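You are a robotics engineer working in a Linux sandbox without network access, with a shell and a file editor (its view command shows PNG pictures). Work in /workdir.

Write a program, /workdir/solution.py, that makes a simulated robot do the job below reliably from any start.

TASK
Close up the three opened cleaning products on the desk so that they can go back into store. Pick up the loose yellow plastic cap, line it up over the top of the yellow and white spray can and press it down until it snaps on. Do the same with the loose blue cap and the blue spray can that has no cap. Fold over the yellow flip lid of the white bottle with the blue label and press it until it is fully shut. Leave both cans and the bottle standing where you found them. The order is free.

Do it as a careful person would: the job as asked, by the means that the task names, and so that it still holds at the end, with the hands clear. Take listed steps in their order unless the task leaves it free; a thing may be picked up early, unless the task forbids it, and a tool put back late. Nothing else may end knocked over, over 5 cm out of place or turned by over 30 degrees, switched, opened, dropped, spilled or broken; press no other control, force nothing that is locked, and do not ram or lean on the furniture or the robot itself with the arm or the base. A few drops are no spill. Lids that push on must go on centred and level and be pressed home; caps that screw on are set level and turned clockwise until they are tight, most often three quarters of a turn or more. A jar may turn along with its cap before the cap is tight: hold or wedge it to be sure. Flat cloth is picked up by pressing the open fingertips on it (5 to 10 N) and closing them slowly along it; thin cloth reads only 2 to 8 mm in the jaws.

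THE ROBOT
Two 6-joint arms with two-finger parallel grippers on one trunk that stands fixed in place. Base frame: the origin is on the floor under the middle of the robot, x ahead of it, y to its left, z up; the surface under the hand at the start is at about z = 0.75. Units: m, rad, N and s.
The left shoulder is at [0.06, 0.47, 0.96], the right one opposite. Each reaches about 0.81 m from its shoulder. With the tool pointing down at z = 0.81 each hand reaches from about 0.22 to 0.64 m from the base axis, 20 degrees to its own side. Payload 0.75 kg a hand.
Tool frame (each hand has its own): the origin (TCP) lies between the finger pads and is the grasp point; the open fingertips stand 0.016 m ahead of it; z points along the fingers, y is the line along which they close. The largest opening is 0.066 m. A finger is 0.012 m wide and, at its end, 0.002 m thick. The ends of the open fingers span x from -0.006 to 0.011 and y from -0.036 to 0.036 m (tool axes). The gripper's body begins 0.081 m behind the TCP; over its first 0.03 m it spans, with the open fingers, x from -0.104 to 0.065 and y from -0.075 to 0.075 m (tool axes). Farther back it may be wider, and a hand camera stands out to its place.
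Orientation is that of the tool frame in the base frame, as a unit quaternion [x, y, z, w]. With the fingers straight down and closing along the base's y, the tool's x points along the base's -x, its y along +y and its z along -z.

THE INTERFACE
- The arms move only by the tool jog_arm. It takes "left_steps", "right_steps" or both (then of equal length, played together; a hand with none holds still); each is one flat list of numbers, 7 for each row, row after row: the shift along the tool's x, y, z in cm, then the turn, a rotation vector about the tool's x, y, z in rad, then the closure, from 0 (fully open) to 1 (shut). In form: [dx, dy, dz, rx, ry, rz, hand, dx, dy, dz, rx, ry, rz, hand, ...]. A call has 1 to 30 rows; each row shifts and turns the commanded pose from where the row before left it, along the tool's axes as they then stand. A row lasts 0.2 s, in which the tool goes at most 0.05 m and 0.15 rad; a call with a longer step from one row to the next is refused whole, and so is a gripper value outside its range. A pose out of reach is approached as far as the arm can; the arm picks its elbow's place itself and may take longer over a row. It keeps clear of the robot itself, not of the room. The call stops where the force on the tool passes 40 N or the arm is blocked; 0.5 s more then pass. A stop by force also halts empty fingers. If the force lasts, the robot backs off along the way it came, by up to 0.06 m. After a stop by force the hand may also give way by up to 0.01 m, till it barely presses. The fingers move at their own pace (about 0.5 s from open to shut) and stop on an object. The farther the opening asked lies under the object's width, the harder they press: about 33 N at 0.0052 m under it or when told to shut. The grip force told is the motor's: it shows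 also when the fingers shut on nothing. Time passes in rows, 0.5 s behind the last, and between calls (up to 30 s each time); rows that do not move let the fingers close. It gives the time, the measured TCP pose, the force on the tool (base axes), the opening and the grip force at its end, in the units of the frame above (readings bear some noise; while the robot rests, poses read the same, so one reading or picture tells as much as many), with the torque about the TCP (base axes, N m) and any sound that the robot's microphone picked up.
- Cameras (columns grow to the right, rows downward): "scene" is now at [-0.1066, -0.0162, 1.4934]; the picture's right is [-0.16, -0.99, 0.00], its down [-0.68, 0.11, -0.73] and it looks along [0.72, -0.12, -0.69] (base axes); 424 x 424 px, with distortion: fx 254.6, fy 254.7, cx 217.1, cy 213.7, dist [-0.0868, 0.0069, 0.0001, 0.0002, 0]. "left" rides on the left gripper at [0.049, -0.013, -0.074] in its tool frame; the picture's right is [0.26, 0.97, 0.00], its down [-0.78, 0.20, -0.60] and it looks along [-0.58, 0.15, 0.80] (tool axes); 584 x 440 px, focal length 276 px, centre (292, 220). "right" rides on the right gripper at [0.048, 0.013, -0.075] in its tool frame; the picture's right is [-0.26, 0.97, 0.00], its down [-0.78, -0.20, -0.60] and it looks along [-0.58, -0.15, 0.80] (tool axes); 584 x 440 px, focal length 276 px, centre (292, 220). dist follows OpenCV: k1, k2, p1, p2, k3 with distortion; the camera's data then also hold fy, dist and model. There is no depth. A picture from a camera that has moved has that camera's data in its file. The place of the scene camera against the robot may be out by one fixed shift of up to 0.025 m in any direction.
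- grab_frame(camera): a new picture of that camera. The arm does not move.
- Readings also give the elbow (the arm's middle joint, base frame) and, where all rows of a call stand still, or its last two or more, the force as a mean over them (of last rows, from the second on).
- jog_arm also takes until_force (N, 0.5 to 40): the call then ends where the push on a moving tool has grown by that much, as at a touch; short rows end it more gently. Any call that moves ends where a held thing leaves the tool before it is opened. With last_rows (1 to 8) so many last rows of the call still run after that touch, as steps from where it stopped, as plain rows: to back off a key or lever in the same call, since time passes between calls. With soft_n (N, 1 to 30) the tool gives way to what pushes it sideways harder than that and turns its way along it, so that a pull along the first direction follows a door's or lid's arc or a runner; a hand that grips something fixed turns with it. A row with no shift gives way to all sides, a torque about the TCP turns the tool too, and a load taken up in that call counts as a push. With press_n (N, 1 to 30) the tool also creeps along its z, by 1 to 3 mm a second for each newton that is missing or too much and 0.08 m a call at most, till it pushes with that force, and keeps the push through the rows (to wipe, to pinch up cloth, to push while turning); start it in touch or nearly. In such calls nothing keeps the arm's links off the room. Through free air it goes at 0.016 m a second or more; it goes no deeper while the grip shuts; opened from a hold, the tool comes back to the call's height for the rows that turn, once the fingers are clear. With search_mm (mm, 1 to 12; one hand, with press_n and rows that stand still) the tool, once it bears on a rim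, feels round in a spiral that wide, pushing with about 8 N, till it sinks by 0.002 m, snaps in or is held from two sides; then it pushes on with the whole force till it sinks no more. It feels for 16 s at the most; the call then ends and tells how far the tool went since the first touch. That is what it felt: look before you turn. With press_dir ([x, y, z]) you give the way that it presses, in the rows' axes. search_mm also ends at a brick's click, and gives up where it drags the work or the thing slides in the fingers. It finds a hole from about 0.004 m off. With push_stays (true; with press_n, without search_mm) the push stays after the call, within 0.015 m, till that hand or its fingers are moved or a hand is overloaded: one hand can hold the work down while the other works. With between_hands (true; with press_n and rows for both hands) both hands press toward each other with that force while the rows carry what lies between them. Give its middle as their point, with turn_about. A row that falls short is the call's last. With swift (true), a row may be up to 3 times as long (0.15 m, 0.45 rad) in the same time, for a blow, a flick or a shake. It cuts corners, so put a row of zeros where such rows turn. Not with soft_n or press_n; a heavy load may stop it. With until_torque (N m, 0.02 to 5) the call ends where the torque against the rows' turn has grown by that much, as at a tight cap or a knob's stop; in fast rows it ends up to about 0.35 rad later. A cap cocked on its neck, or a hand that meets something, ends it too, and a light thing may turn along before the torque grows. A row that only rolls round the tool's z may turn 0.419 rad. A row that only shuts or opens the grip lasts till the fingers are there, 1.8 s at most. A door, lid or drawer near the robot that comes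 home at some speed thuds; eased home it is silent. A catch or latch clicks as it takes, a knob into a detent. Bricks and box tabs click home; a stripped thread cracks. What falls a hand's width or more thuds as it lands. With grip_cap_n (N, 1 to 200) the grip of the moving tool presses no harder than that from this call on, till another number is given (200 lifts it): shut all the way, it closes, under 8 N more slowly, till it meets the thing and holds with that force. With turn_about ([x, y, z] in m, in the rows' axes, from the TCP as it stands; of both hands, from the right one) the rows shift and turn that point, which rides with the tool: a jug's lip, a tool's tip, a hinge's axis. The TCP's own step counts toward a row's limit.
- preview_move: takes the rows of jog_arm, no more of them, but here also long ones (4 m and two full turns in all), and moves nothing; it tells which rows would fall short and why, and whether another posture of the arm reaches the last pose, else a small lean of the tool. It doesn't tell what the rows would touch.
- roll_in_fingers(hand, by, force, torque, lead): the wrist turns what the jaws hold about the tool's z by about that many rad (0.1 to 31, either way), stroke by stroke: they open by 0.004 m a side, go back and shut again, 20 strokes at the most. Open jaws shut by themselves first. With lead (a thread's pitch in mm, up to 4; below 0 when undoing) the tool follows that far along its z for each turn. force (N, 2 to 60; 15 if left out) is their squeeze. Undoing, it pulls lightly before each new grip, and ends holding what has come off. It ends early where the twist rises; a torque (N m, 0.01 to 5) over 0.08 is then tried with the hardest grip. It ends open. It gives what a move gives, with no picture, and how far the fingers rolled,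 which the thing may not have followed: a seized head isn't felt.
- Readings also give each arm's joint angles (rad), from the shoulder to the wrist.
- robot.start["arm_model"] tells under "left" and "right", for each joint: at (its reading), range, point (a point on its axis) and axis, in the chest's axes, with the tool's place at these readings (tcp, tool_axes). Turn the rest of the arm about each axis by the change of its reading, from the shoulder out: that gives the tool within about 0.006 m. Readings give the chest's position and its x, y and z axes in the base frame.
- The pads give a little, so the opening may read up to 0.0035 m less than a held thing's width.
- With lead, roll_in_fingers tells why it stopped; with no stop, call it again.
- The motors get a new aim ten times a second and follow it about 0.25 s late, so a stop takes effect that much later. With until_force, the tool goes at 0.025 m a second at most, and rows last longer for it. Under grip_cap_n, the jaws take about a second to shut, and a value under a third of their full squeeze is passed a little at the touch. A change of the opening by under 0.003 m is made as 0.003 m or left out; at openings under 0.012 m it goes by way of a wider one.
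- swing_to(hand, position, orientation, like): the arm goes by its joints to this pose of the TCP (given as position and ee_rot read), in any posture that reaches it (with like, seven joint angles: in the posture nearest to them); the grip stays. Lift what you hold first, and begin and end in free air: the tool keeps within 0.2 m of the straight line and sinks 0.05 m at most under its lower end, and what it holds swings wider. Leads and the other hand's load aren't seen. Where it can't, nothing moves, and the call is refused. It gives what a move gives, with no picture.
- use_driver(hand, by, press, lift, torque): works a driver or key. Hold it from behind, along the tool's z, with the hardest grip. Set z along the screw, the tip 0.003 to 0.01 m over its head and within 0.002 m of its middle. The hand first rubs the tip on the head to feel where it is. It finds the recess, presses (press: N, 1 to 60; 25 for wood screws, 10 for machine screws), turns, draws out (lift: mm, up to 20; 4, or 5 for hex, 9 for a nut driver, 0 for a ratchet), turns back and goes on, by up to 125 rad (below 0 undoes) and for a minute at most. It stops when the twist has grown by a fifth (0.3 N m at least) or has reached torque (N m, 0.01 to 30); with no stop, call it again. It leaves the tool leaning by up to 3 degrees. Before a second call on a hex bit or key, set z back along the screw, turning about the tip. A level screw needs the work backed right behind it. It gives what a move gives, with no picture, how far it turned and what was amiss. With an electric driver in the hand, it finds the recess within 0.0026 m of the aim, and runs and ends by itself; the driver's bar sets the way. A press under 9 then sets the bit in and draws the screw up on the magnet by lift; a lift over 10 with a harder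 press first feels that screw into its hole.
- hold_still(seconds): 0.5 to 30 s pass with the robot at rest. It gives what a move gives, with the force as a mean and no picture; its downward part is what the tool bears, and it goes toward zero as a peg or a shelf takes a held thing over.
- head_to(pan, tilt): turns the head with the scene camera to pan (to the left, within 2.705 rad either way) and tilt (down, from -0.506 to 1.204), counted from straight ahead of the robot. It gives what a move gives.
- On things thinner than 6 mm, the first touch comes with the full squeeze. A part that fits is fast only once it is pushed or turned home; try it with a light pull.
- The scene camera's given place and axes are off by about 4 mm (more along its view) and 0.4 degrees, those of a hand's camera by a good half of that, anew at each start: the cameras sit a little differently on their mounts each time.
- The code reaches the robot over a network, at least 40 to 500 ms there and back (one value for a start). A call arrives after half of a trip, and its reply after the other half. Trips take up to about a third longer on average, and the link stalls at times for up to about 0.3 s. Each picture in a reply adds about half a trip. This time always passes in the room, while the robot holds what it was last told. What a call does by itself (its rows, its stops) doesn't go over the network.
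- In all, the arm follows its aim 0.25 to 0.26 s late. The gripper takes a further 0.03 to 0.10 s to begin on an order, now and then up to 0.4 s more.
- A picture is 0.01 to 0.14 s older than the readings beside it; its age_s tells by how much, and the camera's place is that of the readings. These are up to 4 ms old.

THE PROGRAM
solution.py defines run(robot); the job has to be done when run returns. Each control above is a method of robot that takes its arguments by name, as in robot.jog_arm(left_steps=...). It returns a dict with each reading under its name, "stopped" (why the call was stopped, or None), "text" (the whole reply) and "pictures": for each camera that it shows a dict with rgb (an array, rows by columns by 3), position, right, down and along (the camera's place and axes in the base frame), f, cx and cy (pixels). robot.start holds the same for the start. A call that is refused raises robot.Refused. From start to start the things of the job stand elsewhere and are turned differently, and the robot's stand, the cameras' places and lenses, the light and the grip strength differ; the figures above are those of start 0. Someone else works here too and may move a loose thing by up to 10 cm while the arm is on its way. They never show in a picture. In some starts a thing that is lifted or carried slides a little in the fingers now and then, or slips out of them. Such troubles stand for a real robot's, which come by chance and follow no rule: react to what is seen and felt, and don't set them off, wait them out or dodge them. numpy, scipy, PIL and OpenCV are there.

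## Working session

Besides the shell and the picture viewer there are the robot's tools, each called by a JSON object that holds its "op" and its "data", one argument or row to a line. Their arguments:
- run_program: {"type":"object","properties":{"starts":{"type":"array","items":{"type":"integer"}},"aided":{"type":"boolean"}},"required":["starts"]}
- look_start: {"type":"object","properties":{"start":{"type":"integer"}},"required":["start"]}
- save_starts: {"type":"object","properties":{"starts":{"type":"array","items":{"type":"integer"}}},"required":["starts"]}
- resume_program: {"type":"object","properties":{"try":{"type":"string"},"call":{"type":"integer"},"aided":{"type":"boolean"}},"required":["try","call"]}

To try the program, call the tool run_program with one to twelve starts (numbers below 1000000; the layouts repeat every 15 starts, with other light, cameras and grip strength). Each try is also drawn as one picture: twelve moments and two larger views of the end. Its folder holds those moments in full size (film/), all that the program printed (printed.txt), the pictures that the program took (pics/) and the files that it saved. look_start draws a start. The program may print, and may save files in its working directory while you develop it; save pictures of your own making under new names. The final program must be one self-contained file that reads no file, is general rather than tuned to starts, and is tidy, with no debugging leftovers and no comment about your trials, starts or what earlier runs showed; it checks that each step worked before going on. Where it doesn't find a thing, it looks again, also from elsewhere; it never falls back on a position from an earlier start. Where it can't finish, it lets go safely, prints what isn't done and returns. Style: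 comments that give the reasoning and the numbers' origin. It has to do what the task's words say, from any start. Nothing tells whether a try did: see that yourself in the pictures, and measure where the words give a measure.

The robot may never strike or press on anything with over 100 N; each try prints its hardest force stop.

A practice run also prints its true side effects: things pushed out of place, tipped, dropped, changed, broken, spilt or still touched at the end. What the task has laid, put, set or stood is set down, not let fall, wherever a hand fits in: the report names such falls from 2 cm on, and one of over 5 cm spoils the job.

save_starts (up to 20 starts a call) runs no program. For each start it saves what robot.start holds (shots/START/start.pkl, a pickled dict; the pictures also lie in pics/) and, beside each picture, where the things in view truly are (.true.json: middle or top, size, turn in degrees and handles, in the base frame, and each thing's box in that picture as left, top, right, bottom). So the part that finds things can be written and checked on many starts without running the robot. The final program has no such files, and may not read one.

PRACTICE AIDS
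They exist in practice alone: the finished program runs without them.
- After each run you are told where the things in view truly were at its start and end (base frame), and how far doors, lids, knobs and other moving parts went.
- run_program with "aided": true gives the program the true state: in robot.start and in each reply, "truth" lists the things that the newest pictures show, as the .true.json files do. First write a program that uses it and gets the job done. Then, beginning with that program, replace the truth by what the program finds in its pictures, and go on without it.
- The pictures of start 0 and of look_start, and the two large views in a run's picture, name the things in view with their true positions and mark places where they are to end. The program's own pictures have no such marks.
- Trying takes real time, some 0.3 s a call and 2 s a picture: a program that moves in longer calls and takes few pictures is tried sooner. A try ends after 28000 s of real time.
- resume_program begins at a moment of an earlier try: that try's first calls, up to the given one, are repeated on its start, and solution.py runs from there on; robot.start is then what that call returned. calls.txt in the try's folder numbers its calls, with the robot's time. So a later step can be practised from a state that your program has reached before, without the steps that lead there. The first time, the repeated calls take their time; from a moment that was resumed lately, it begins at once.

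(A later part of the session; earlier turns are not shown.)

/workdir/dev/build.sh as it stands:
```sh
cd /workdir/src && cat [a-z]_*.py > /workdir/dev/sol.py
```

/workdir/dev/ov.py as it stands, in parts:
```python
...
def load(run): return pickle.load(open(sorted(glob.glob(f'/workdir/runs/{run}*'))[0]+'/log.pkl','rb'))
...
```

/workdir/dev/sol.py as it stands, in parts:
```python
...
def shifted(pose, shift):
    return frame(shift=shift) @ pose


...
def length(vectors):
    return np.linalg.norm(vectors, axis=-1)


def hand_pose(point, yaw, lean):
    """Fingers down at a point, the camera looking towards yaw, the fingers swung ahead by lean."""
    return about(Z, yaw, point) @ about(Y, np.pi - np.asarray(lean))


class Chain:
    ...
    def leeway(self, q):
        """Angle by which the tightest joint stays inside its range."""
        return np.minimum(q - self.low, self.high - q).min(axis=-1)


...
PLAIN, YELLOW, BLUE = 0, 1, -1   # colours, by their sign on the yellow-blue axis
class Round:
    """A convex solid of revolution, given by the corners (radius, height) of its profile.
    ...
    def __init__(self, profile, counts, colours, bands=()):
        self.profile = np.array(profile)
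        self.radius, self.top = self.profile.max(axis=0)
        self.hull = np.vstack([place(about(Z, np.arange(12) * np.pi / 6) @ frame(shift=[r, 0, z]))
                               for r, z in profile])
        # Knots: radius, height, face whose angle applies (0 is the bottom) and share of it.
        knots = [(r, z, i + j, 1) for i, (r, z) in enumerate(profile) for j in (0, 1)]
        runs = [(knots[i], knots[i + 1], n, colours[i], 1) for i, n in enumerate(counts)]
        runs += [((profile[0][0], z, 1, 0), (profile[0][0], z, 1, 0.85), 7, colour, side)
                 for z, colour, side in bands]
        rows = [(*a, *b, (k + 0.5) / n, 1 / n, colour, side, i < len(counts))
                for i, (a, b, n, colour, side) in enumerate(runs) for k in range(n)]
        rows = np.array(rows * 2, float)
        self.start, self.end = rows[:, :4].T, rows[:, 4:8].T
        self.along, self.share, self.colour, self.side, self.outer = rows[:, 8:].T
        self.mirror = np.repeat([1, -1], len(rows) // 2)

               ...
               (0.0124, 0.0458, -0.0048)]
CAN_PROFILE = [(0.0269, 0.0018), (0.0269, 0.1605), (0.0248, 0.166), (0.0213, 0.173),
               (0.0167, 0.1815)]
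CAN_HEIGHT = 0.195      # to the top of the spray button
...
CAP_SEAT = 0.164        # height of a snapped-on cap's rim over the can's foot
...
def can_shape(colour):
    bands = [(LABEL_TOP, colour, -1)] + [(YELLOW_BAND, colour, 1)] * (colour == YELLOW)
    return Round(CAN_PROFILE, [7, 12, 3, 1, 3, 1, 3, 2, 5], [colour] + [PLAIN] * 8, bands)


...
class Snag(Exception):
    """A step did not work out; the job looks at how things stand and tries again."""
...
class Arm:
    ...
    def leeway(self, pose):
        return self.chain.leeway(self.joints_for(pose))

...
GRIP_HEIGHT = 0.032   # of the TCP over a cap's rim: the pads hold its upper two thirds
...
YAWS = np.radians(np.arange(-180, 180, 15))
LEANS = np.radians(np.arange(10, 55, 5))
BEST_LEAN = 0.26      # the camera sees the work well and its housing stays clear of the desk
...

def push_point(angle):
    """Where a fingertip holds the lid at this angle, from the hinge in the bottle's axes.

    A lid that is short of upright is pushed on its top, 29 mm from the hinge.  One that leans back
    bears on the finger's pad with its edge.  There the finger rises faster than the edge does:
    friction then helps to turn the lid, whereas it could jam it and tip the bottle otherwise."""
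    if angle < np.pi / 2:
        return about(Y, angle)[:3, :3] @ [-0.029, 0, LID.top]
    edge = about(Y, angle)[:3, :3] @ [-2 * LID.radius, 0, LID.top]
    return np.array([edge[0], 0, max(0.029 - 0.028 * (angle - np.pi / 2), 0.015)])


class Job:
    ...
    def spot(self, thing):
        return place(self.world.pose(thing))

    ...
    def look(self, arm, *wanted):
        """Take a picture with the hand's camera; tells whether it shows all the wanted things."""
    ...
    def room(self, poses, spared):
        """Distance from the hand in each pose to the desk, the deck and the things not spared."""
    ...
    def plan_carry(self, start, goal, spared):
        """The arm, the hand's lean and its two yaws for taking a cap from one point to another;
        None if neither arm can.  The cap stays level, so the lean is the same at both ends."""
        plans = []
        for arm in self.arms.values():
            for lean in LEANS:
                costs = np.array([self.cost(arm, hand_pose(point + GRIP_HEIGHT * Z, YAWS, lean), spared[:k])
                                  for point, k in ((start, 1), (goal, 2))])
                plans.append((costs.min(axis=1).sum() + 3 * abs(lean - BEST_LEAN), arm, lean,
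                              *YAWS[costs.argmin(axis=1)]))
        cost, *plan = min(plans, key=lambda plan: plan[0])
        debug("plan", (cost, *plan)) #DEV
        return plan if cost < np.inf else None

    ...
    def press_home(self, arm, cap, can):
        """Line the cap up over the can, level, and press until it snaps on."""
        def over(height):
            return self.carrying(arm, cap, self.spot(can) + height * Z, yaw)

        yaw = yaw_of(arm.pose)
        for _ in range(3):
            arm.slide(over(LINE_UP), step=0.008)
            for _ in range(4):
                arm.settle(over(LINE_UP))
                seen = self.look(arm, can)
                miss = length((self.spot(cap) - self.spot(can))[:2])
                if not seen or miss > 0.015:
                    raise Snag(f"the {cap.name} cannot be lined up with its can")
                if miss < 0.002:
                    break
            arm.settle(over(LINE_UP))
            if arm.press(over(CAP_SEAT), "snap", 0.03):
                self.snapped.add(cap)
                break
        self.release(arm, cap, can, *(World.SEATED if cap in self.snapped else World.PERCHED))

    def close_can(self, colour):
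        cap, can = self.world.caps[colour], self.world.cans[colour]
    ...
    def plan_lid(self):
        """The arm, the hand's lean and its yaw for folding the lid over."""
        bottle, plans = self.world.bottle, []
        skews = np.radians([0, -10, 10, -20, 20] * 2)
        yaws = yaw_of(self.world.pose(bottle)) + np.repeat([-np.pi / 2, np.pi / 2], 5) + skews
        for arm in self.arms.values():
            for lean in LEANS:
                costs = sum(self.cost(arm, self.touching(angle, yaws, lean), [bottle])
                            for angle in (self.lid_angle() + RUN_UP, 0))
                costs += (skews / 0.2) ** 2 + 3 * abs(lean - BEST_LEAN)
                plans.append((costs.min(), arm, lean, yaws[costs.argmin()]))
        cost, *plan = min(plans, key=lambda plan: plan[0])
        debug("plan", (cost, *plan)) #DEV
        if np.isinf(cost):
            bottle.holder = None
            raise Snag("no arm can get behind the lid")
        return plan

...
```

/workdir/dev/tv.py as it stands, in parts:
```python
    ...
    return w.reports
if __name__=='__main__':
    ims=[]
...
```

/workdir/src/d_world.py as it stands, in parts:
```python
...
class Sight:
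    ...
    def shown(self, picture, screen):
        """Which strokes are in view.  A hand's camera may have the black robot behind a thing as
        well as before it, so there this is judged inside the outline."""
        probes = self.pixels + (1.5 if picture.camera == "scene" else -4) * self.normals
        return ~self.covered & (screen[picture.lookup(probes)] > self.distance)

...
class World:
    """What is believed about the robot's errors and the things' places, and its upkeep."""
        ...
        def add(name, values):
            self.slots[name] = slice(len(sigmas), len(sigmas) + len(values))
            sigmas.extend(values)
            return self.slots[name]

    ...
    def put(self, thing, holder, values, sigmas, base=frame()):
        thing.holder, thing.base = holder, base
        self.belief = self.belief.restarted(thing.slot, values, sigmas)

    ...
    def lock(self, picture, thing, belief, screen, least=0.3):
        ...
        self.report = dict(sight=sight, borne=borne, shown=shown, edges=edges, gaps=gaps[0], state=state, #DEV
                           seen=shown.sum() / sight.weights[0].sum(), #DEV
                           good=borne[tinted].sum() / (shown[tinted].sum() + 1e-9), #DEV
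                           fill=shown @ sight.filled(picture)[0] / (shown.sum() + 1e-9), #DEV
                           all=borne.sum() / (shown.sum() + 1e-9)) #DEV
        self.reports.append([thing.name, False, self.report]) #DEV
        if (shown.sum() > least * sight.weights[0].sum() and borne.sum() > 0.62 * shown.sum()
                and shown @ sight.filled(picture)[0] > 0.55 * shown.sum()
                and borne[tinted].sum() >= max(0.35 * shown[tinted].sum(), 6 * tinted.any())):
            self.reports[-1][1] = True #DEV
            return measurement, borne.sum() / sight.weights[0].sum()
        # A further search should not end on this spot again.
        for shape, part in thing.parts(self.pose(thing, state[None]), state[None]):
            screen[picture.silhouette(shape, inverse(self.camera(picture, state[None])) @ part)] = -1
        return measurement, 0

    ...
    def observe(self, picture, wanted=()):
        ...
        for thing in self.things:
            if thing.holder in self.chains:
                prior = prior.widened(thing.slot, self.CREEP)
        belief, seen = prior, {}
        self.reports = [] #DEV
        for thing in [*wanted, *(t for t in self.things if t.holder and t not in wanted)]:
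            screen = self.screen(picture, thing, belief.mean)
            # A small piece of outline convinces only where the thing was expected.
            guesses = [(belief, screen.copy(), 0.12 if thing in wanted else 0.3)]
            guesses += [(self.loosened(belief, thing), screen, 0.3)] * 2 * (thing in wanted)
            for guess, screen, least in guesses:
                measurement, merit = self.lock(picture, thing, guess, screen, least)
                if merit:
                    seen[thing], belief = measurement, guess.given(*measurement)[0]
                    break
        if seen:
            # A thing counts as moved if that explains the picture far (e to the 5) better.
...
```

View /workdir/v/s.png

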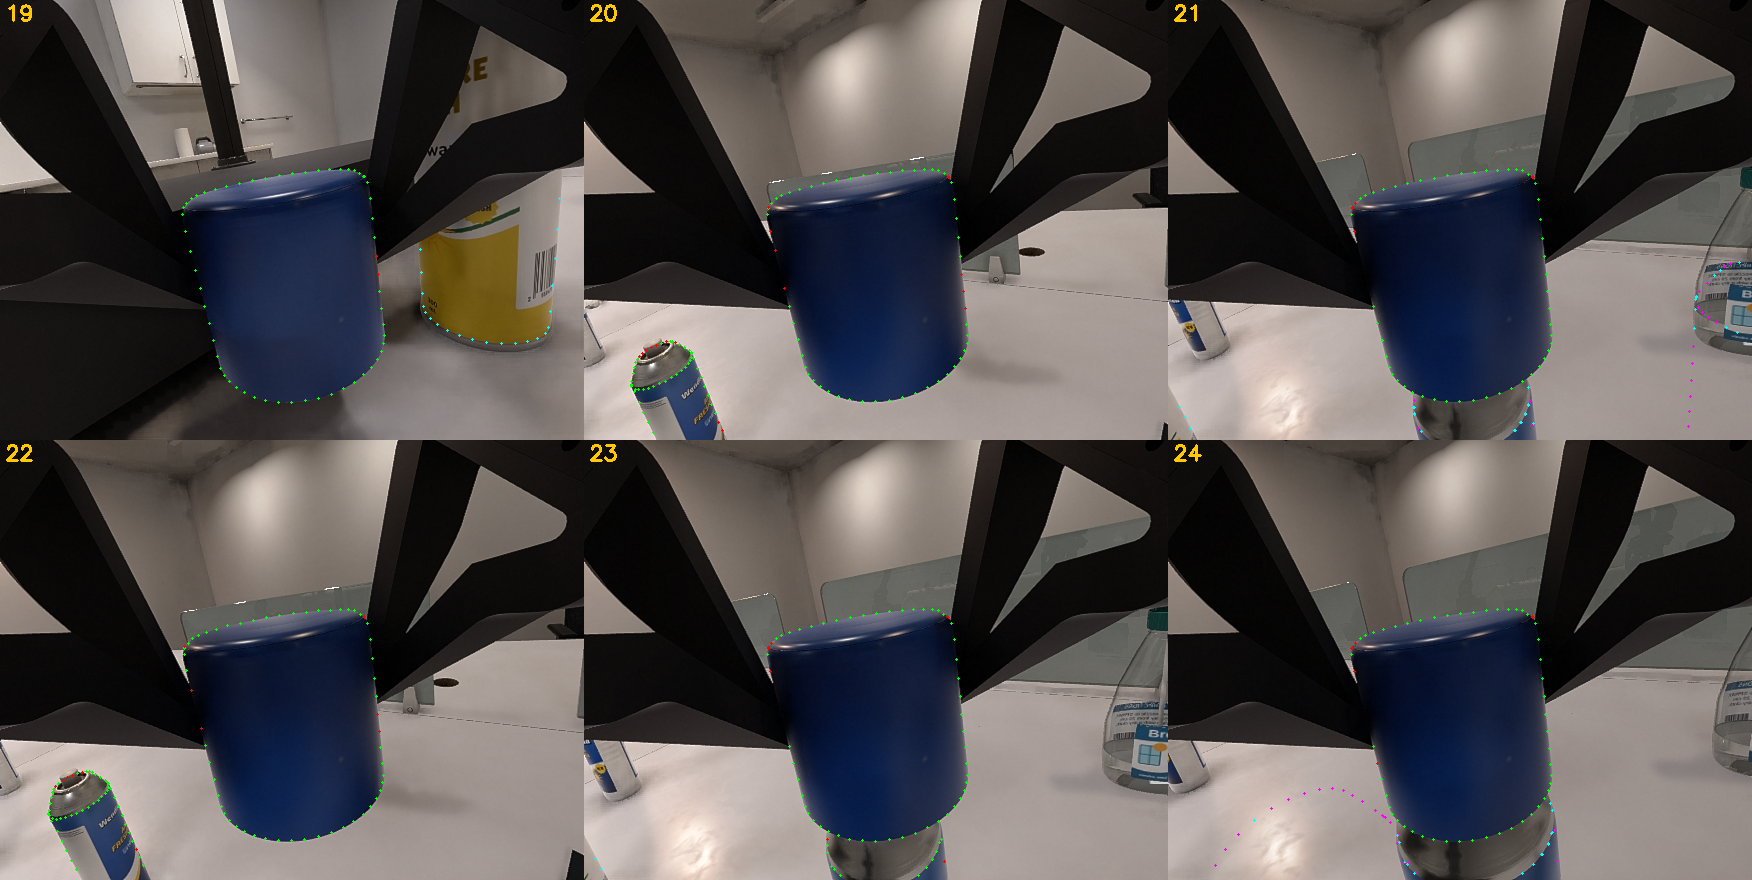

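```bash
cd /workdir; python - <<'EOF'
p='src/b_shape.py'; s=open(p).read()
s=s.replace('''CAN_PROFILE = [(0.0269, 0.0018), (0.0269, 0.1605), (0.0248, 0.166), (0.0213, 0.173),
               (0.0167, 0.1815)]''','''CAN_PROFILE = [(0.0269, 0.0018), (0.0269, 0.125), (0.0269, 0.1605), (0.0248, 0.166),
               (0.0213, 0.173), (0.0167, 0.1815)]''')
s=s.replace('''    return Round(CAN_PROFILE, [7, 12, 3, 1, 3, 1, 3, 2, 5], [colour] + [PLAIN] * 8, bands)''',
'''    # The top of the side has more strokes: it is all that shows from under a held cap.
    return Round(CAN_PROFILE, [7, 10, 0, 5, 3, 1, 3, 1, 3, 2, 5], [colour] + [PLAIN] * 10, bands)''')
s=s.replace("(profile[0][0], z, 1, 0.85), 7, colour, side)","(profile[0][0], z, 1, 0.9), 9, colour, side)")
open(p,'w').write(s)
p='src/d_world.py'; s=open(p).read()
s=s.replace("max(0.35 * shown[tinted].sum(), 6 * tinted.any())","max(0.35 * shown[tinted].sum(), 20 * least * tinted.any())")
s=s.replace("0.12 if thing in wanted else 0.3","0.1 if thing in wanted else 0.3")
open(p,'w').write(s)
p='src/f_job.py'; s=open(p).read()
s=s.replace('''                seen = self.look(arm, can)
                miss = length((self.spot(cap) - self.spot(can))[:2])
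                if not seen or miss > 0.015:
''','''                # Little of the can may show here; then what was seen on the way has to do.
                self.look(arm, can)
                miss = length((self.spot(cap) - self.spot(can))[:2])
                if miss > 0.015:
''')
s=s.replace('''                self.snapped.add(cap)
                break
''','''                self.snapped.add(cap)
                break
            if (self.spot(cap) - self.spot(can))[2] < CAP_SEAT - 0.008:
                raise Snag(f"the {cap.name} does not bear on its can")
''')
s=s.replace("LEANS = np.radians(np.arange(10, 55, 5))","LEANS = np.radians(np.arange(0, 55, 5))")
s=s.replace('''def push_point(angle):''','''def lean_cost(lean):
    """Beyond 30 degrees, what lies under the hand goes out of its camera's view."""
    return 3 * abs(lean - BEST_LEAN) + (max(lean - 0.5, 0) / 0.15) ** 2


def push_point(angle):''').replace("+ 3 * abs(lean - BEST_LEAN), arm","+ lean_cost(lean), arm").replace("** 2 + 3 * abs(lean - BEST_LEAN)\n","** 2 + lean_cost(lean)\n")
open(p,'w').write(s)
EOF
sh dev/build.sh; cd dev; cat > pl.py <<'EOF'
import sys,pickle,numpy as np,time
from sol import *
import sol
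np.set_printoptions(linewidth=220,suppress=True,precision=1)
class R:
    def __init__(s,d): s.start=d
def job_for(run):
    L=pickle.load(open(f'/workdir/runs/{run}/log.pkl','rb')); j=Job(R(L['start'])); w=j.world
    s=L['shots'][5]; w.belief=s['belief']; N={t.name:t for t in w.things}
    for t,(h,b) in zip(w.things,s['holders']): t.holder=N.get(h,h); t.base=b
    return j
if __name__=='__main__':
  for run in sys.argv[1:]:
    j=job_for(run); w=j.world
    for col in (YELLOW,BLUE):
        cap,can=w.caps[col],w.cans[col]; t=time.time()
        arm,lean,take,give=j.plan_carry(j.spot(cap),j.spot(can)+CAP_SEAT*Z,[cap,can])
        out=[]
        for p,yaw,sp in ((j.spot(cap),take,[cap]),(j.spot(can)+CAP_SEAT*Z,give,[cap,can])):
            P=hand_pose(p+GRIP_HEIGHT*Z,yaw,lean); col_=np.array([shifted(P,r*Z) for r in (0,.03,.06,.1,.13)])
            out.append(f'yaw {np.degrees(yaw):.0f} room {j.room(col_,sp)*1000} leeway {arm.leeway(P):.2f}')
        print(run,cap.name,arm.side,f'lean {np.degrees(lean):.0f}',*out,f'{time.time()-t:.1f}s')
        w.put(cap,can,*World.SEATED)
EOF
OMP_NUM_THREADS=1 python pl.py 013_start{1,9,10,8,5} 014_start{12,14,13}
```

```text
013_start1 yellow cap right lean 25 yaw -180 room [18.1 18.1 18.1 34.9 45.5] leeway 0.40 yaw 45 room [110.6 110.6 120.8 140.6 158.8] leeway 0.63 1.2s
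013_start1 blue cap right lean 10 yaw -180 room [ 9.  14.2 14.2 18.4 35.3] leeway 0.39 yaw 45 room [111.5 126.  151.8 186.5 186.6] leeway 0.69 1.2s
013_start9 yellow cap left lean 20 yaw -180 room [31.4 34.2 34.2 38.3 50.4] leeway 0.36 yaw -45 room [28.9 49.7 61.1 81.5 92.8] leeway 0.69 1.2s
013_start9 blue cap right lean 5 yaw -180 room [17.9 20.  20.  21.7 38.6] leeway 0.33 yaw 45 room [119.1 128.4 155.7 186.9 201.2] leeway 0.84 1.2s
013_start10 yellow cap left lean 20 yaw 45 room [ 3.4  3.4  3.4  6.7 10.2] leeway 0.44 yaw -60 room [ 45.4  59.4  75.   89.  111.3] leeway 0.62 1.2s
013_start10 blue cap right lean 15 yaw 150 room [33.7 46.5 53.8 61.  67.6] leeway 0.48 yaw 30 room [169.6 182.5 196.7 208.9 227.2] leeway 0.60 1.1s
013_start8 yellow cap right lean 15 yaw 135 room [33.7 39.7 45.6 56.7 58.3] leeway 0.53 yaw 45 room [127.1 148.  160.7 190.7 194.7] leeway 0.61 1.1s
013_start8 blue cap right lean 30 yaw 120 room [27.2 27.2 27.2 27.2 32.9] leeway 0.43 yaw 30 room [196.6 216.1 216.1 216.1 216.1] leeway 0.50 1.1s
013_start5 yellow cap right lean 15 yaw 105 room [33.7 63.7 77.6 77.6 77.6] leeway 0.49 yaw 15 room [ 92.3  99.2 115.7 151.3 163. ] leeway 0.78 1.2s
013_start5 blue cap right lean 20 yaw -45 room [30.5 30.5 39.1 64.8 71.9] leeway 0.47 yaw 15 room [112.6 134.5 155.2 163.4 166.2] leeway 0.47 1.2s
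014_start12 yellow cap right lean 5 yaw 0 room [18.7 18.7 18.7 29.2 34.7] leeway 0.52 yaw 60 room [ 99.5 129.5 149.5 187.1 204.6] leeway 0.83 1.2s
014_start12 blue cap right lean 35 yaw 150 room [23.8 23.8 23.8 24.1 25.3] leeway 0.48 yaw 45 room [129.3 147.7 165.1 196.9 226.9] leeway 0.51 1.1s
014_start14 yellow cap right lean 20 yaw -180 room [31.8 34.6 34.6 39.  50.2] leeway 0.41 yaw 45 room [ 61.8  78.3 104.3 118.5 130. ] leeway 0.51 1.2s
014_start14 blue cap right lean 10 yaw -180 room [21.7 22.7 22.7 26.1 39.8] leeway 0.41 yaw 30 room [ 91.   93.9  96.4 111.1 117.5] leeway 0.68 1.2s
014_start13 yellow cap right lean 35 yaw 120 room [32.6 62.6 69.2 69.2 69.2] leeway 0.53 yaw 45 room [55.3 60.9 68.4 86.6 95. ] leeway 0.44 1.1s
014_start13 blue cap right lean 15 yaw -60 room [33.7 44.1 44.1 46.6 47.9] leeway 0.43 yaw 30 room [168.5 168.5 168.5 181.2 186.9] leeway 0.63 1.1s
```

```bash
cd /workdir; ls; ls src dev runs 2>/dev/null | head -120; wc -l src/*.py; cat dev/build.sh; cat dev/wrap.py
```

```text
dev
pics
runs
shots
solution.py
src
start0
tab.py
v
dev:
P.pkl
__pycache__
an1.py
an2.py
an3.py
an4.py
an5.py
an6.py
an7.py
an8.py
an9.py
build.sh
crop.py
err.pkl
fit0.py
fit1.py
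kin.py
kin2.py
lib0.py
lib1.py
ov.py
pl.py
sheet.py
shp.py
sm.sh
sol.py
su.py
t1.py
t2.py
th.py
tv.py
tv2.py
vis0.py
wrap.py

runs:
002_start0
003_start0
004_start0
004_start11
004_start2
005_start0
006_start0
007_start0
008_start0
009_start0
010_start0
011_start1
011_start10
011_start11
011_start12
011_start2
011_start3
011_start4
011_start5
011_start6
011_start7
011_start8
011_start9
012_start1
012_start2
012_start7
012_start9
013_start1
013_start10
013_start3
013_start4
013_start5
013_start6
013_start8
013_start9
014_start11
014_start12
014_start13
014_start14
014_start15
014_start16
014_start17
014_start18
014_start19
014_start20
014_start21
014_start22

src:
a_head.py
b_shape.py
c_picture.py
d_world.py
e_arm.py
f_job.py
  108 src/a_head.py
  109 src/b_shape.py
  105 src/c_picture.py
  389 src/d_world.py
  189 src/e_arm.py
  517 src/f_job.py
 1417 total
cd /workdir/src && cat [a-z]_*.py > /workdir/dev/sol.py
import sys,pickle,time,traceback,importlib
import numpy as np
np.set_printoptions(linewidth=220,suppress=True,precision=1)
import sol
from sol import *
def rep(reports): return ' | '.join(f"{n} {'OK' if ok else '--'} "+(f"{r['seen']:.2f}/{r['good']:.2f}/{r['all']:.2f}/{r['fill']:.2f}" if r else '') for n,ok,r in reports if r is None or r['seen']>0.05)
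class Rec:
    def __init__(s,robot):
        s.robot=robot; s.start=robot.start; s.Refused=robot.Refused; s.calls=[]; s.truth={}; s.t=0; s.shots=[]; s.note(robot.start); s.r=robot.start
    def note(s,r):
        s.t=r.get('time',s.t)
        if r.get('truth'): s.now=r['truth']
    def __getattr__(s,name):
        def f(**kw):
            r=getattr(s.robot,name)(**kw); s.calls.append((name,kw,r)); s.note(r)
            if 'time' in r: s.r=r
            if name=='grab_frame': s.shots.append(dict(cam=kw['camera'],pic=r['pictures'][kw['camera']],truth=r.get('truth'),tag=str(len(s.calls)),r=s.r))
            if r.get('heard') or r.get('stopped'): print('   !!',len(s.calls),r.get('heard'),r.get('stopped'))
            return r
        return f
def tru(rec):
    return ' '.join(f"{t['name'].split()[-2] if ' ' in t['name'] else 'cap'}{np.array(t['centre'])*1000}"+(f"t{t['tilt']}" if t.get('tilt') else '')+(f"a{t['now']}" if 'now' in t else '') for t in getattr(rec,'now',[]) if 'can' in t['name'] or 'lid' in t['name'] or 'cream' in t['name'])
def hook(rec):
    def keep(w):
        rec.shots[-1]['reports']=[(n,ok,None if r is None else dict(px=r['sight'].pixels[0],borne=r['borne'],shown=r['shown'],gaps=r['gaps'],seen=r['seen'],good=r['good'],all=r['all'])) for n,ok,r in w.reports]
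        rec.shots[-1]['belief']=w.belief; rec.shots[-1]['holders']=[(getattr(t.holder,'name',t.holder),t.base) for t in w.things]
    def debug(kind,*a):
        head=f'[{len(rec.calls)} p{len(rec.shots)-1} t{rec.t:.0f}] {kind}'
        if kind=='look':
            job,arm,wanted=a; w=job.world; keep(w); rec.shots[-1]['wanted']=[t.name for t in wanted]
            print(head,arm.side,rep(w.reports)); print('        tcp',place(arm.pose)*1000,'dq',np.degrees(arm.offsets),*[f'{t.name}{job.spot(t)*1000} tilt {np.degrees(np.arccos(min(1,w.pose(t)[2,2]))):.1f}' for t in wanted if t.holder])
        elif kind=='survey':
            job=a[0]; w=job.world; keep(w); print(head,rep(w.reports)); print('       ',*[f'{t.name}{job.spot(t)*1000}' for t in w.things if t.holder],w.belief.mean[w.bottle.slot][5:]); print('        true',tru(rec))
        elif kind=='plan': print(head,round(a[0][0],2),a[0][1].side,np.degrees(a[0][2:]))
        elif kind=='press':
            arm,target,beyond=a; print(head,(place(arm.pose)-place(target))*1000,f'beyond {beyond*1000:.1f}',arm.reply[arm.side+'_force'],[x for x in tru(rec).split(']') if 0] or '',[t['now'] for t in getattr(rec,'now',[]) if 'now' in t],[t['tilt'] for t in getattr(rec,'now',[]) if 'tilt' in t])
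        elif kind=='grasp': print(head,(place(a[1].pose)-place(a[2]))*1000,np.degrees(turn_of(a[1].pose@inverse(a[2]))),tru(rec))
        elif kind=='lid': print(head,(apply(a[1].pose,[FINGERTIP,FINGERTIP*[1,-1,1]])-apply(a[0].world.pose(a[0].world.bottle),[HINGE])[0]).ravel()*1000,np.degrees(a[0].lid_angle()).round(),tru(rec))
        elif kind=='seat': print(head,a[1],a[2],a[3][:3]*1000,np.degrees(a[3][3:]),tru(rec))
        else: print(head,*a)
    sol.debug=debug
def run(robot):
    rec=Rec(robot); hook(rec); t0=time.process_time(); out=sys.stdout; sys.stdout=open('debug.txt','w')
    try: sol.run(rec)
    except Exception: traceback.print_exc(file=sys.stdout)
    finally:
        print('END t',rec.t,'calls',len(rec.calls),'pics',len(rec.shots),'cpu',round(time.process_time()-t0))
        sys.stdout.close(); sys.stdout=out
        print(''.join(l[:140].rstrip()+'\n' for l in open('debug.txt') if l.startswith(('Trying','Not done','Traceback','END')))[-600:])
        pickle.dump(dict(start=rec.start,calls=rec.calls,shots=rec.shots),open('log.pkl','wb'))
```

```bash
cd /workdir; cat src/a_head.py src/b_shape.py src/c_picture.py
```

```text
"""Shut the bottle's flip lid and snap the two loose caps onto their spray cans.

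The arms' readings are off by some millimetres and degrees, more than a cap forgives.  So the
program fits the known outlines of the things to every picture and keeps one Kalman filter over
the things' places, the offsets of the joints and the mounts of the cameras.  All moves are
planned in that corrected frame and closed on the joint readings.

Units are m, rad, N and px.  A pose is a 4 x 4 matrix; most functions take whole stacks of them.
"""
import cv2
import numpy as np
from scipy.spatial.transform import Rotation

X, Y, Z = np.eye(3)
NIL = np.zeros(3)


# ---------------------------------------------------------------------------------- geometry

def frame(turn=NIL, shift=NIL):
    """Pose from a rotation vector and a shift."""
    turn, shift = np.broadcast_arrays(turn, shift)
    pose = np.zeros(turn.shape[:-1] + (4, 4))
    matrices = Rotation.from_rotvec(np.array(turn, float).reshape(-1, 3)).as_matrix()
    pose[..., :3, :3] = matrices.reshape(turn.shape + (3,))
    pose[..., :3, 3], pose[..., 3, 3] = shift, 1
    return pose


def about(axis, angle, shift=NIL):
    return frame(np.multiply.outer(angle, axis), shift)


def shifted(pose, shift):
    return frame(shift=shift) @ pose


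def place(pose):
    return pose[..., :3, 3]


def apply(pose, points):
    return points @ np.swapaxes(pose[..., :3, :3], -1, -2) + pose[..., None, :3, 3]


def inverse(pose):
    return np.linalg.inv(pose)


def turn_of(pose):
    return Rotation.from_matrix(pose[..., :3, :3]).as_rotvec()


def length(vectors):
    return np.linalg.norm(vectors, axis=-1)


def hand_pose(point, yaw, lean):
    """Fingers down at a point, the camera looking towards yaw, the fingers swung ahead by lean."""
    return about(Z, yaw, point) @ about(Y, np.pi - np.asarray(lean))


class Chain:
    """Kinematics of one arm: swivel, shoulder, elbow and a roll-pitch-roll wrist."""

    MOVING = [0, 1, 3, 4, 5, 6]   # the third of the seven listed joints is fixed

    def __init__(self, model, chest):
        points = np.array(model["point"]) + chest
        self.sense = np.sign(model["axis"][0][2])
        self.shoulder = points[1]
        upper = points[3] - points[1]
        self.links = length([upper, points[5] - points[3], model["tcp"] + chest - points[5]])
        # The elbow is cranked: the line to it stands at an angle to the shoulder's reading.
        upper = about(Z, -self.sense * model["at"][0])[:3, :3] @ upper
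        self.crank = np.arctan2(upper[0], upper[2]) - model["at"][1]
        self.low, self.high = np.array(model["range"])[self.MOVING].T
        # Keep off the stretched elbow and the straight wrist, where the arm loses a direction.
        self.low[2], self.low[4] = self.crank + 0.35, 0.3

    def elbow(self, q):
        return (about(Z, self.sense * q[..., 0], self.shoulder) @ about(Y, q[..., 1] + self.crank)
                @ about(Y, q[..., 2] - self.crank, self.links[0] * Z))

    def tool(self, q):
        return (self.elbow(q) @ about(Z, self.sense * q[..., 3], self.links[1] * Z)
                @ about(Y, q[..., 4]) @ about(Z, self.sense * q[..., 5], NIL)
                @ frame(shift=self.links[2] * Z))

    def joints(self, pose):
        """Joint angles with the elbow up; a pose too far away comes out with a straight elbow."""
        upper, fore, hand = self.links
        wrist = place(pose) - hand * pose[..., :3, 2] - self.shoulder
        swivel = np.arctan2(wrist[..., 1], wrist[..., 0])
        cos = np.clip((length(wrist) ** 2 - upper ** 2 - fore ** 2) / (2 * upper * fore), -1, 1)
        bend = np.arccos(cos)
        lift = (np.arctan2(length(wrist[..., :2]), wrist[..., 2])
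                - np.arctan2(fore * np.sin(bend), upper + fore * cos))
        rest = about(Y, -lift - bend) @ about(Z, -swivel) @ pose
        return np.stack([self.sense * swivel, lift - self.crank, bend + self.crank,
                         self.sense * np.arctan2(rest[..., 1, 2], rest[..., 0, 2]),
                         np.arccos(np.clip(rest[..., 2, 2], -1, 1)),
                         self.sense * np.arctan2(rest[..., 2, 1], -rest[..., 2, 0])], axis=-1)

    def leeway(self, q):
        """Angle by which the tightest joint stays inside its range."""
        return np.minimum(q - self.low, self.high - q).min(axis=-1)


# ------------------------------------------------------------------------------------ shapes

PLAIN, YELLOW, BLUE = 0, 1, -1   # colours, by their sign on the yellow-blue axis


class Round:
    """A convex solid of revolution, given by the corners (radius, height) of its profile.

    Seen from an eye, each face of the profile is in view over some angle to either side of the
    eye's bearing.  The outline runs along a face at that angle and along a rim to the next one.
    `counts` and `colours` go with these stretches (rim, face, rim, ...); `bands` are the edges of
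    painted rings on the first face, as (height, colour, 1 if the colour lies above else -1).
    """

    def __init__(self, profile, counts, colours, bands=()):
        self.profile = np.array(profile)
        self.radius, self.top = self.profile.max(axis=0)
        self.hull = np.vstack([place(about(Z, np.arange(12) * np.pi / 6) @ frame(shift=[r, 0, z]))
                               for r, z in profile])
        # Knots: radius, height, face whose angle applies (0 is the bottom) and share of it.
        knots = [(r, z, i + j, 1) for i, (r, z) in enumerate(profile) for j in (0, 1)]
        runs = [(knots[i], knots[i + 1], n, colours[i], 1) for i, n in enumerate(counts)]
        runs += [((profile[0][0], z, 1, 0), (profile[0][0], z, 1, 0.9), 9, colour, side)
                 for z, colour, side in bands]
        rows = [(*a, *b, (k + 0.5) / n, 1 / n, colour, side, i < len(counts))
                for i, (a, b, n, colour, side) in enumerate(runs) for k in range(n)]
        rows = np.array(rows * 2, float)
        self.start, self.end = rows[:, :4].T, rows[:, 4:8].T
        self.along, self.share, self.colour, self.side, self.outer = rows[:, 8:].T
        self.mirror = np.repeat([1, -1], len(rows) // 2)

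    def outline(self, eye):
        """Short strokes on the outline, as their two ends, running anticlockwise to the eye."""
        r, z = self.profile.T
        distance, height = length(eye[:, :2])[:, None] + 1e-9, eye[:, 2:]
        graze = (r[:-1] + np.diff(r) / np.diff(z) * (height - z[:-1])) / distance
        angles = np.hstack([np.pi * (height < z[0]), np.arccos(np.clip(graze, -1, 1)),
                            np.pi * (height > z[-1])])
        first, last = (angles[:, knot[2].astype(int)] * knot[3] for knot in (self.start, self.end))
        bearing = np.arctan2(eye[:, 1:2], eye[:, :1])
        ends = []
        for half in (-0.5, 0.5):
            t = self.along + half * self.mirror * self.share / STROKE
            r, z = self.start[:2] + t * (self.end[:2] - self.start[:2])
            phi = (bearing + self.mirror * (first + t * (last - first)))
            ends.append(np.stack(np.broadcast_arrays(r * np.cos(phi), r * np.sin(phi), z), -1))
        return ends

    def in_line(self, eye, points):
        """Whether the lines from the eye through the points meet the solid, taken as a cylinder
        1 mm larger all round."""
        rays = points - eye[:, None]
        ends = [(z - eye[:, 2:]) / (rays[..., 2] + 1e-12)
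                for z in (self.profile[0, 1] - 0.001, self.top + 0.001)]
        eye, rays = eye[:, None, :2], rays[..., :2]
        nearest = np.clip(-(eye * rays).sum(-1) / (rays ** 2).sum(-1), *np.sort(ends, axis=0))
        return length(eye + nearest[..., None] * rays) < self.radius + 0.001


class Fingertips:
    """The edges of the two open fingertips that the hand's camera sees, in the tool frame."""

    def __init__(self):
        strokes = []
        for side in (-1, 1):
            corners = np.array(FINGER_EDGE)[::side] * [1, side, 1]
            for a, b in zip(corners, corners[1:]):
                strokes += [(a + t * (b - a), (b - a) / 7) for t in np.linspace(0.15, 0.85, 7)]
        middle, run = np.swapaxes(strokes, 0, 1)
        self.ends = [middle + half * run / STROKE for half in (-0.5, 0.5)]
        self.colour, self.side = np.zeros(len(run)), np.ones(len(run))

    def outline(self, eye):
        return self.ends


STROKE = 10   # a stroke is this many times shorter than the piece of outline it stands for

# Sizes of the products and the fingers, measured from pictures taken all round them.
FINGER_EDGE = [(-0.0089, 0.0352, -0.0048), (-0.0014, 0.0331, 0.0167), (0.0090, 0.0332, 0.0167),
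               (0.0124, 0.0458, -0.0048)]
CAN_PROFILE = [(0.0269, 0.0018), (0.0269, 0.125), (0.0269, 0.1605), (0.0248, 0.166),
               (0.0213, 0.173), (0.0167, 0.1815)]
CAN_HEIGHT = 0.195      # to the top of the spray button
LABEL_TOP = 0.1603
YELLOW_BAND = 0.1534    # lower edge of the yellow ring at the top of that label
CAP_PROFILE = [(0.0274, 0.0), (0.0270, 0.0459), (0.0261, 0.0489), (0.0241, 0.0506)]
CAP_SEAT = 0.164        # height of a snapped-on cap's rim over the can's foot
COLLAR_PROFILE = [(0.0195, 0.1908), (0.0195, 0.2046)]
HINGE = np.array([0.0197, 0.0, 0.207])   # from the bottle's foot, x pointing to the hinge's side
LID_PROFILE = [(0.0196, -0.001), (0.0196, 0.0074)]   # heights over the hinge when it is shut
BOTTLE_PROFILE = [(0.042, 0.0), (0.042, 0.15), (0.02, 0.19)]   # a round hull of the flat body


def can_shape(colour):
    bands = [(LABEL_TOP, colour, -1)] + [(YELLOW_BAND, colour, 1)] * (colour == YELLOW)
    # The top of the side has more strokes: it is all that shows from under a held cap.
    return Round(CAN_PROFILE, [7, 10, 0, 5, 3, 1, 3, 1, 3, 2, 5], [colour] + [PLAIN] * 10, bands)


def cap_shape(colour):
    return Round(CAP_PROFILE, [10, 8, 3, 1, 3, 1, 8], [colour] * 7)


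COLLAR = Round(COLLAR_PROFILE, [8, 3, 8], [YELLOW] * 3)
LID = Round(LID_PROFILE, [8, 2, 8], [YELLOW] * 3)
BOTTLE_BODY = Round(BOTTLE_PROFILE, [6, 2, 4, 2, 4], [PLAIN] * 5)


# ---------------------------------------------------------------------------------- pictures

def sample(image, pixels):
    pixels = pixels.astype(np.float32)
    return cv2.remap(image, pixels[..., 0], pixels[..., 1], cv2.INTER_LINEAR,
                     borderMode=cv2.BORDER_REPLICATE)


class Picture:
    """One camera picture with its lens and the maps that the fitting needs."""

    WAYS = 12   # edge directions told apart in the search

    def __init__(self, camera, data):
        self.camera = camera
        self.pose = frame(shift=data["position"])
        axes = np.column_stack([data["right"], data["down"], data["along"]])
        self.pose[:3, :3] = Rotation.from_matrix(axes).as_matrix()
        self.focal = np.array([data["f"], data.get("fy", data["f"])])
        self.centre = np.array([data["cx"], data["cy"]]) - 0.5   # pixels count from their middles
        self.radial = data.get("dist", [0, 0])[:2]
        self.size = np.array(data["rgb"].shape[1::-1])

        # The brighter part of any view is the white desk: it gives exposure and colour cast.
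        rgb = data["rgb"].astype(np.float32)
        soft = cv2.GaussianBlur(rgb, (0, 0), 1.5)
        bright = soft.mean(axis=2) >= np.percentile(soft.mean(axis=2), 60)
        red, green, blue = cv2.split(rgb / np.maximum(np.median(soft[bright], axis=0), 1))
        light, yellow = (red + green + blue) / 3, (red + green) / 2 - blue
        self.channels = np.dstack([light, yellow])

        # The robot is black; whatever black reaches in from the border may hide something.
        light, yellow = cv2.split(cv2.GaussianBlur(self.channels, (0, 0), 0.8))
        black = ((light < 0.38) & (abs(yellow) < 0.06)).astype(np.uint8)
        black = cv2.morphologyEx(black, cv2.MORPH_OPEN, np.ones((5, 5), np.uint8))
        black[:5] = black[-5:] = black[:, :5] = black[:, -5:] = 1
        labels = cv2.connectedComponents(black)[1]
        self.robot = cv2.dilate((labels == labels[0, 0]).astype(np.uint8), np.ones((3, 3))) > 0

        # How yellow or blue each pixel is: 0.7 and more on the plastic, under 0.3 on wood and card.
        red, green, blue = (cv2.GaussianBlur(plane, (0, 0), 0.8) for plane in (red, green, blue))
        self.tints = {YELLOW: (np.minimum(red, green) - blue) / (light + 0.1),
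                      BLUE: (blue - np.maximum(red, green)) / (light + 0.1)}

        # Edge strength (0 to 1) for each colour and each direction in which that colour ends.
        angles = np.arange(self.WAYS) * 2 * np.pi / self.WAYS
        self.edge_maps = np.zeros((3, self.WAYS) + light.shape, np.float32)
        for colour in (PLAIN, YELLOW, BLUE):
            image = light if colour == PLAIN else np.clip(self.tints[colour], 0.03, 0.7)
            slope = [cv2.Sobel(image, cv2.CV_32F, *axis) / 8 for axis in ((1, 0), (0, 1))]
            steepest = np.hypot(*slope)
            for way, angle in enumerate(angles):
                fall = -slope[0] * float(np.cos(angle)) - slope[1] * float(np.sin(angle))
                fall = abs(fall) if colour == PLAIN else fall
                self.edge_maps[colour, way] = np.clip((3 * fall - 2 * steepest) / 0.06, 0, 1)
        self.spread_maps = {}

    def project(self, points):
        """Pixels of points in the camera's frame; what lies behind it lands far outside."""
        flat = np.clip(points[..., :2] / np.maximum(points[..., 2:], 1e-4), -2, 2)
        r2 = np.minimum((flat ** 2).sum(axis=-1, keepdims=True), 3)
        return flat * (1 + self.radial[0] * r2 + self.radial[1] * r2 ** 2) * self.focal + self.centre

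    def lookup(self, pixels):
        """Row and column indices of pixels, held inside the picture."""
        column, row = np.moveaxis(np.clip(np.rint(pixels), 0, self.size - 1).astype(int), -1, 0)
        return row, column

    def silhouette(self, shape, pose):
        """Mask of a solid, grown by 5 px; the pose is a stack of one, in the camera's frame."""
        points = apply(pose, shape.outline(place(inverse(pose)))[0])[0]
        mask = np.zeros(self.robot.shape, np.uint8)
        if (points[:, 2] > 0.01).any():
            hull = cv2.convexHull(np.rint(self.project(points[points[:, 2] > 0.01])).astype(np.int32))
            cv2.polylines(cv2.fillConvexPoly(mask, hull, 1), [hull], True, 1, 10)
        return mask > 0

    def edge_near(self, pixels, normals, colours, spread):
        """Strength of the best edge of the right colour and direction within `spread` pixels."""
        if spread not in self.spread_maps:
            box = np.ones((2 * spread + 1,) * 2, np.uint8)
            self.spread_maps[spread] = np.array([[cv2.blur(cv2.dilate(one, box), (spread + 1,) * 2)
                                                  for one in maps] for maps in self.edge_maps])
        ways = np.rint(np.arctan2(normals[..., 1], normals[..., 0]) * self.WAYS / (2 * np.pi))
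        return self.spread_maps[spread][(colours.astype(int), ways.astype(int), *self.lookup(pixels))]

    def find_edges(self, pixels, normals, colours, reach):
        """The edge nearest to each pixel along its normal: its place and a weight from 0 to 1."""
        steps = np.arange(-reach - 1.5, reach + 1.6, 0.5)
        line = pixels[:, None] + steps[:, None] * normals[:, None]
        sideways = normals[:, None, ::-1] * [1, -1]
        profile = sum(sample(self.channels, line + k * sideways) for k in (-1, 0, 1)) / 3
        slope, steps = (profile[:, 4:] - profile[:, :-4]) / 2, steps[2:-2]
        strength = np.where(colours[:, None] == PLAIN, length(slope),
                            np.maximum(-colours[:, None] * slope[..., 1], 0))
        before, middle, after = strength[:, :-2], strength[:, 1:-1], strength[:, 2:]
        peaks = middle * ((middle >= before) & (middle > after))
        best = np.arange(len(pixels)), np.argmax(peaks * np.exp(-(steps[1:-1] / reach) ** 2 * 1.5), 1)
        # A parabola through the peak places it between the half-pixel samples.
        bend = np.minimum(before[best] - 2 * middle[best] + after[best], -1e-9)
        offset = steps[1:-1][best[1]] + np.clip((before[best] - after[best]) / bend / 4, -0.25, 0.25)
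        # The grain gives slopes of up to 0.01 a pixel.
        return pixels + offset[:, None] * normals, np.clip((peaks[best] - 0.01) / 0.025, 0, 1)
```

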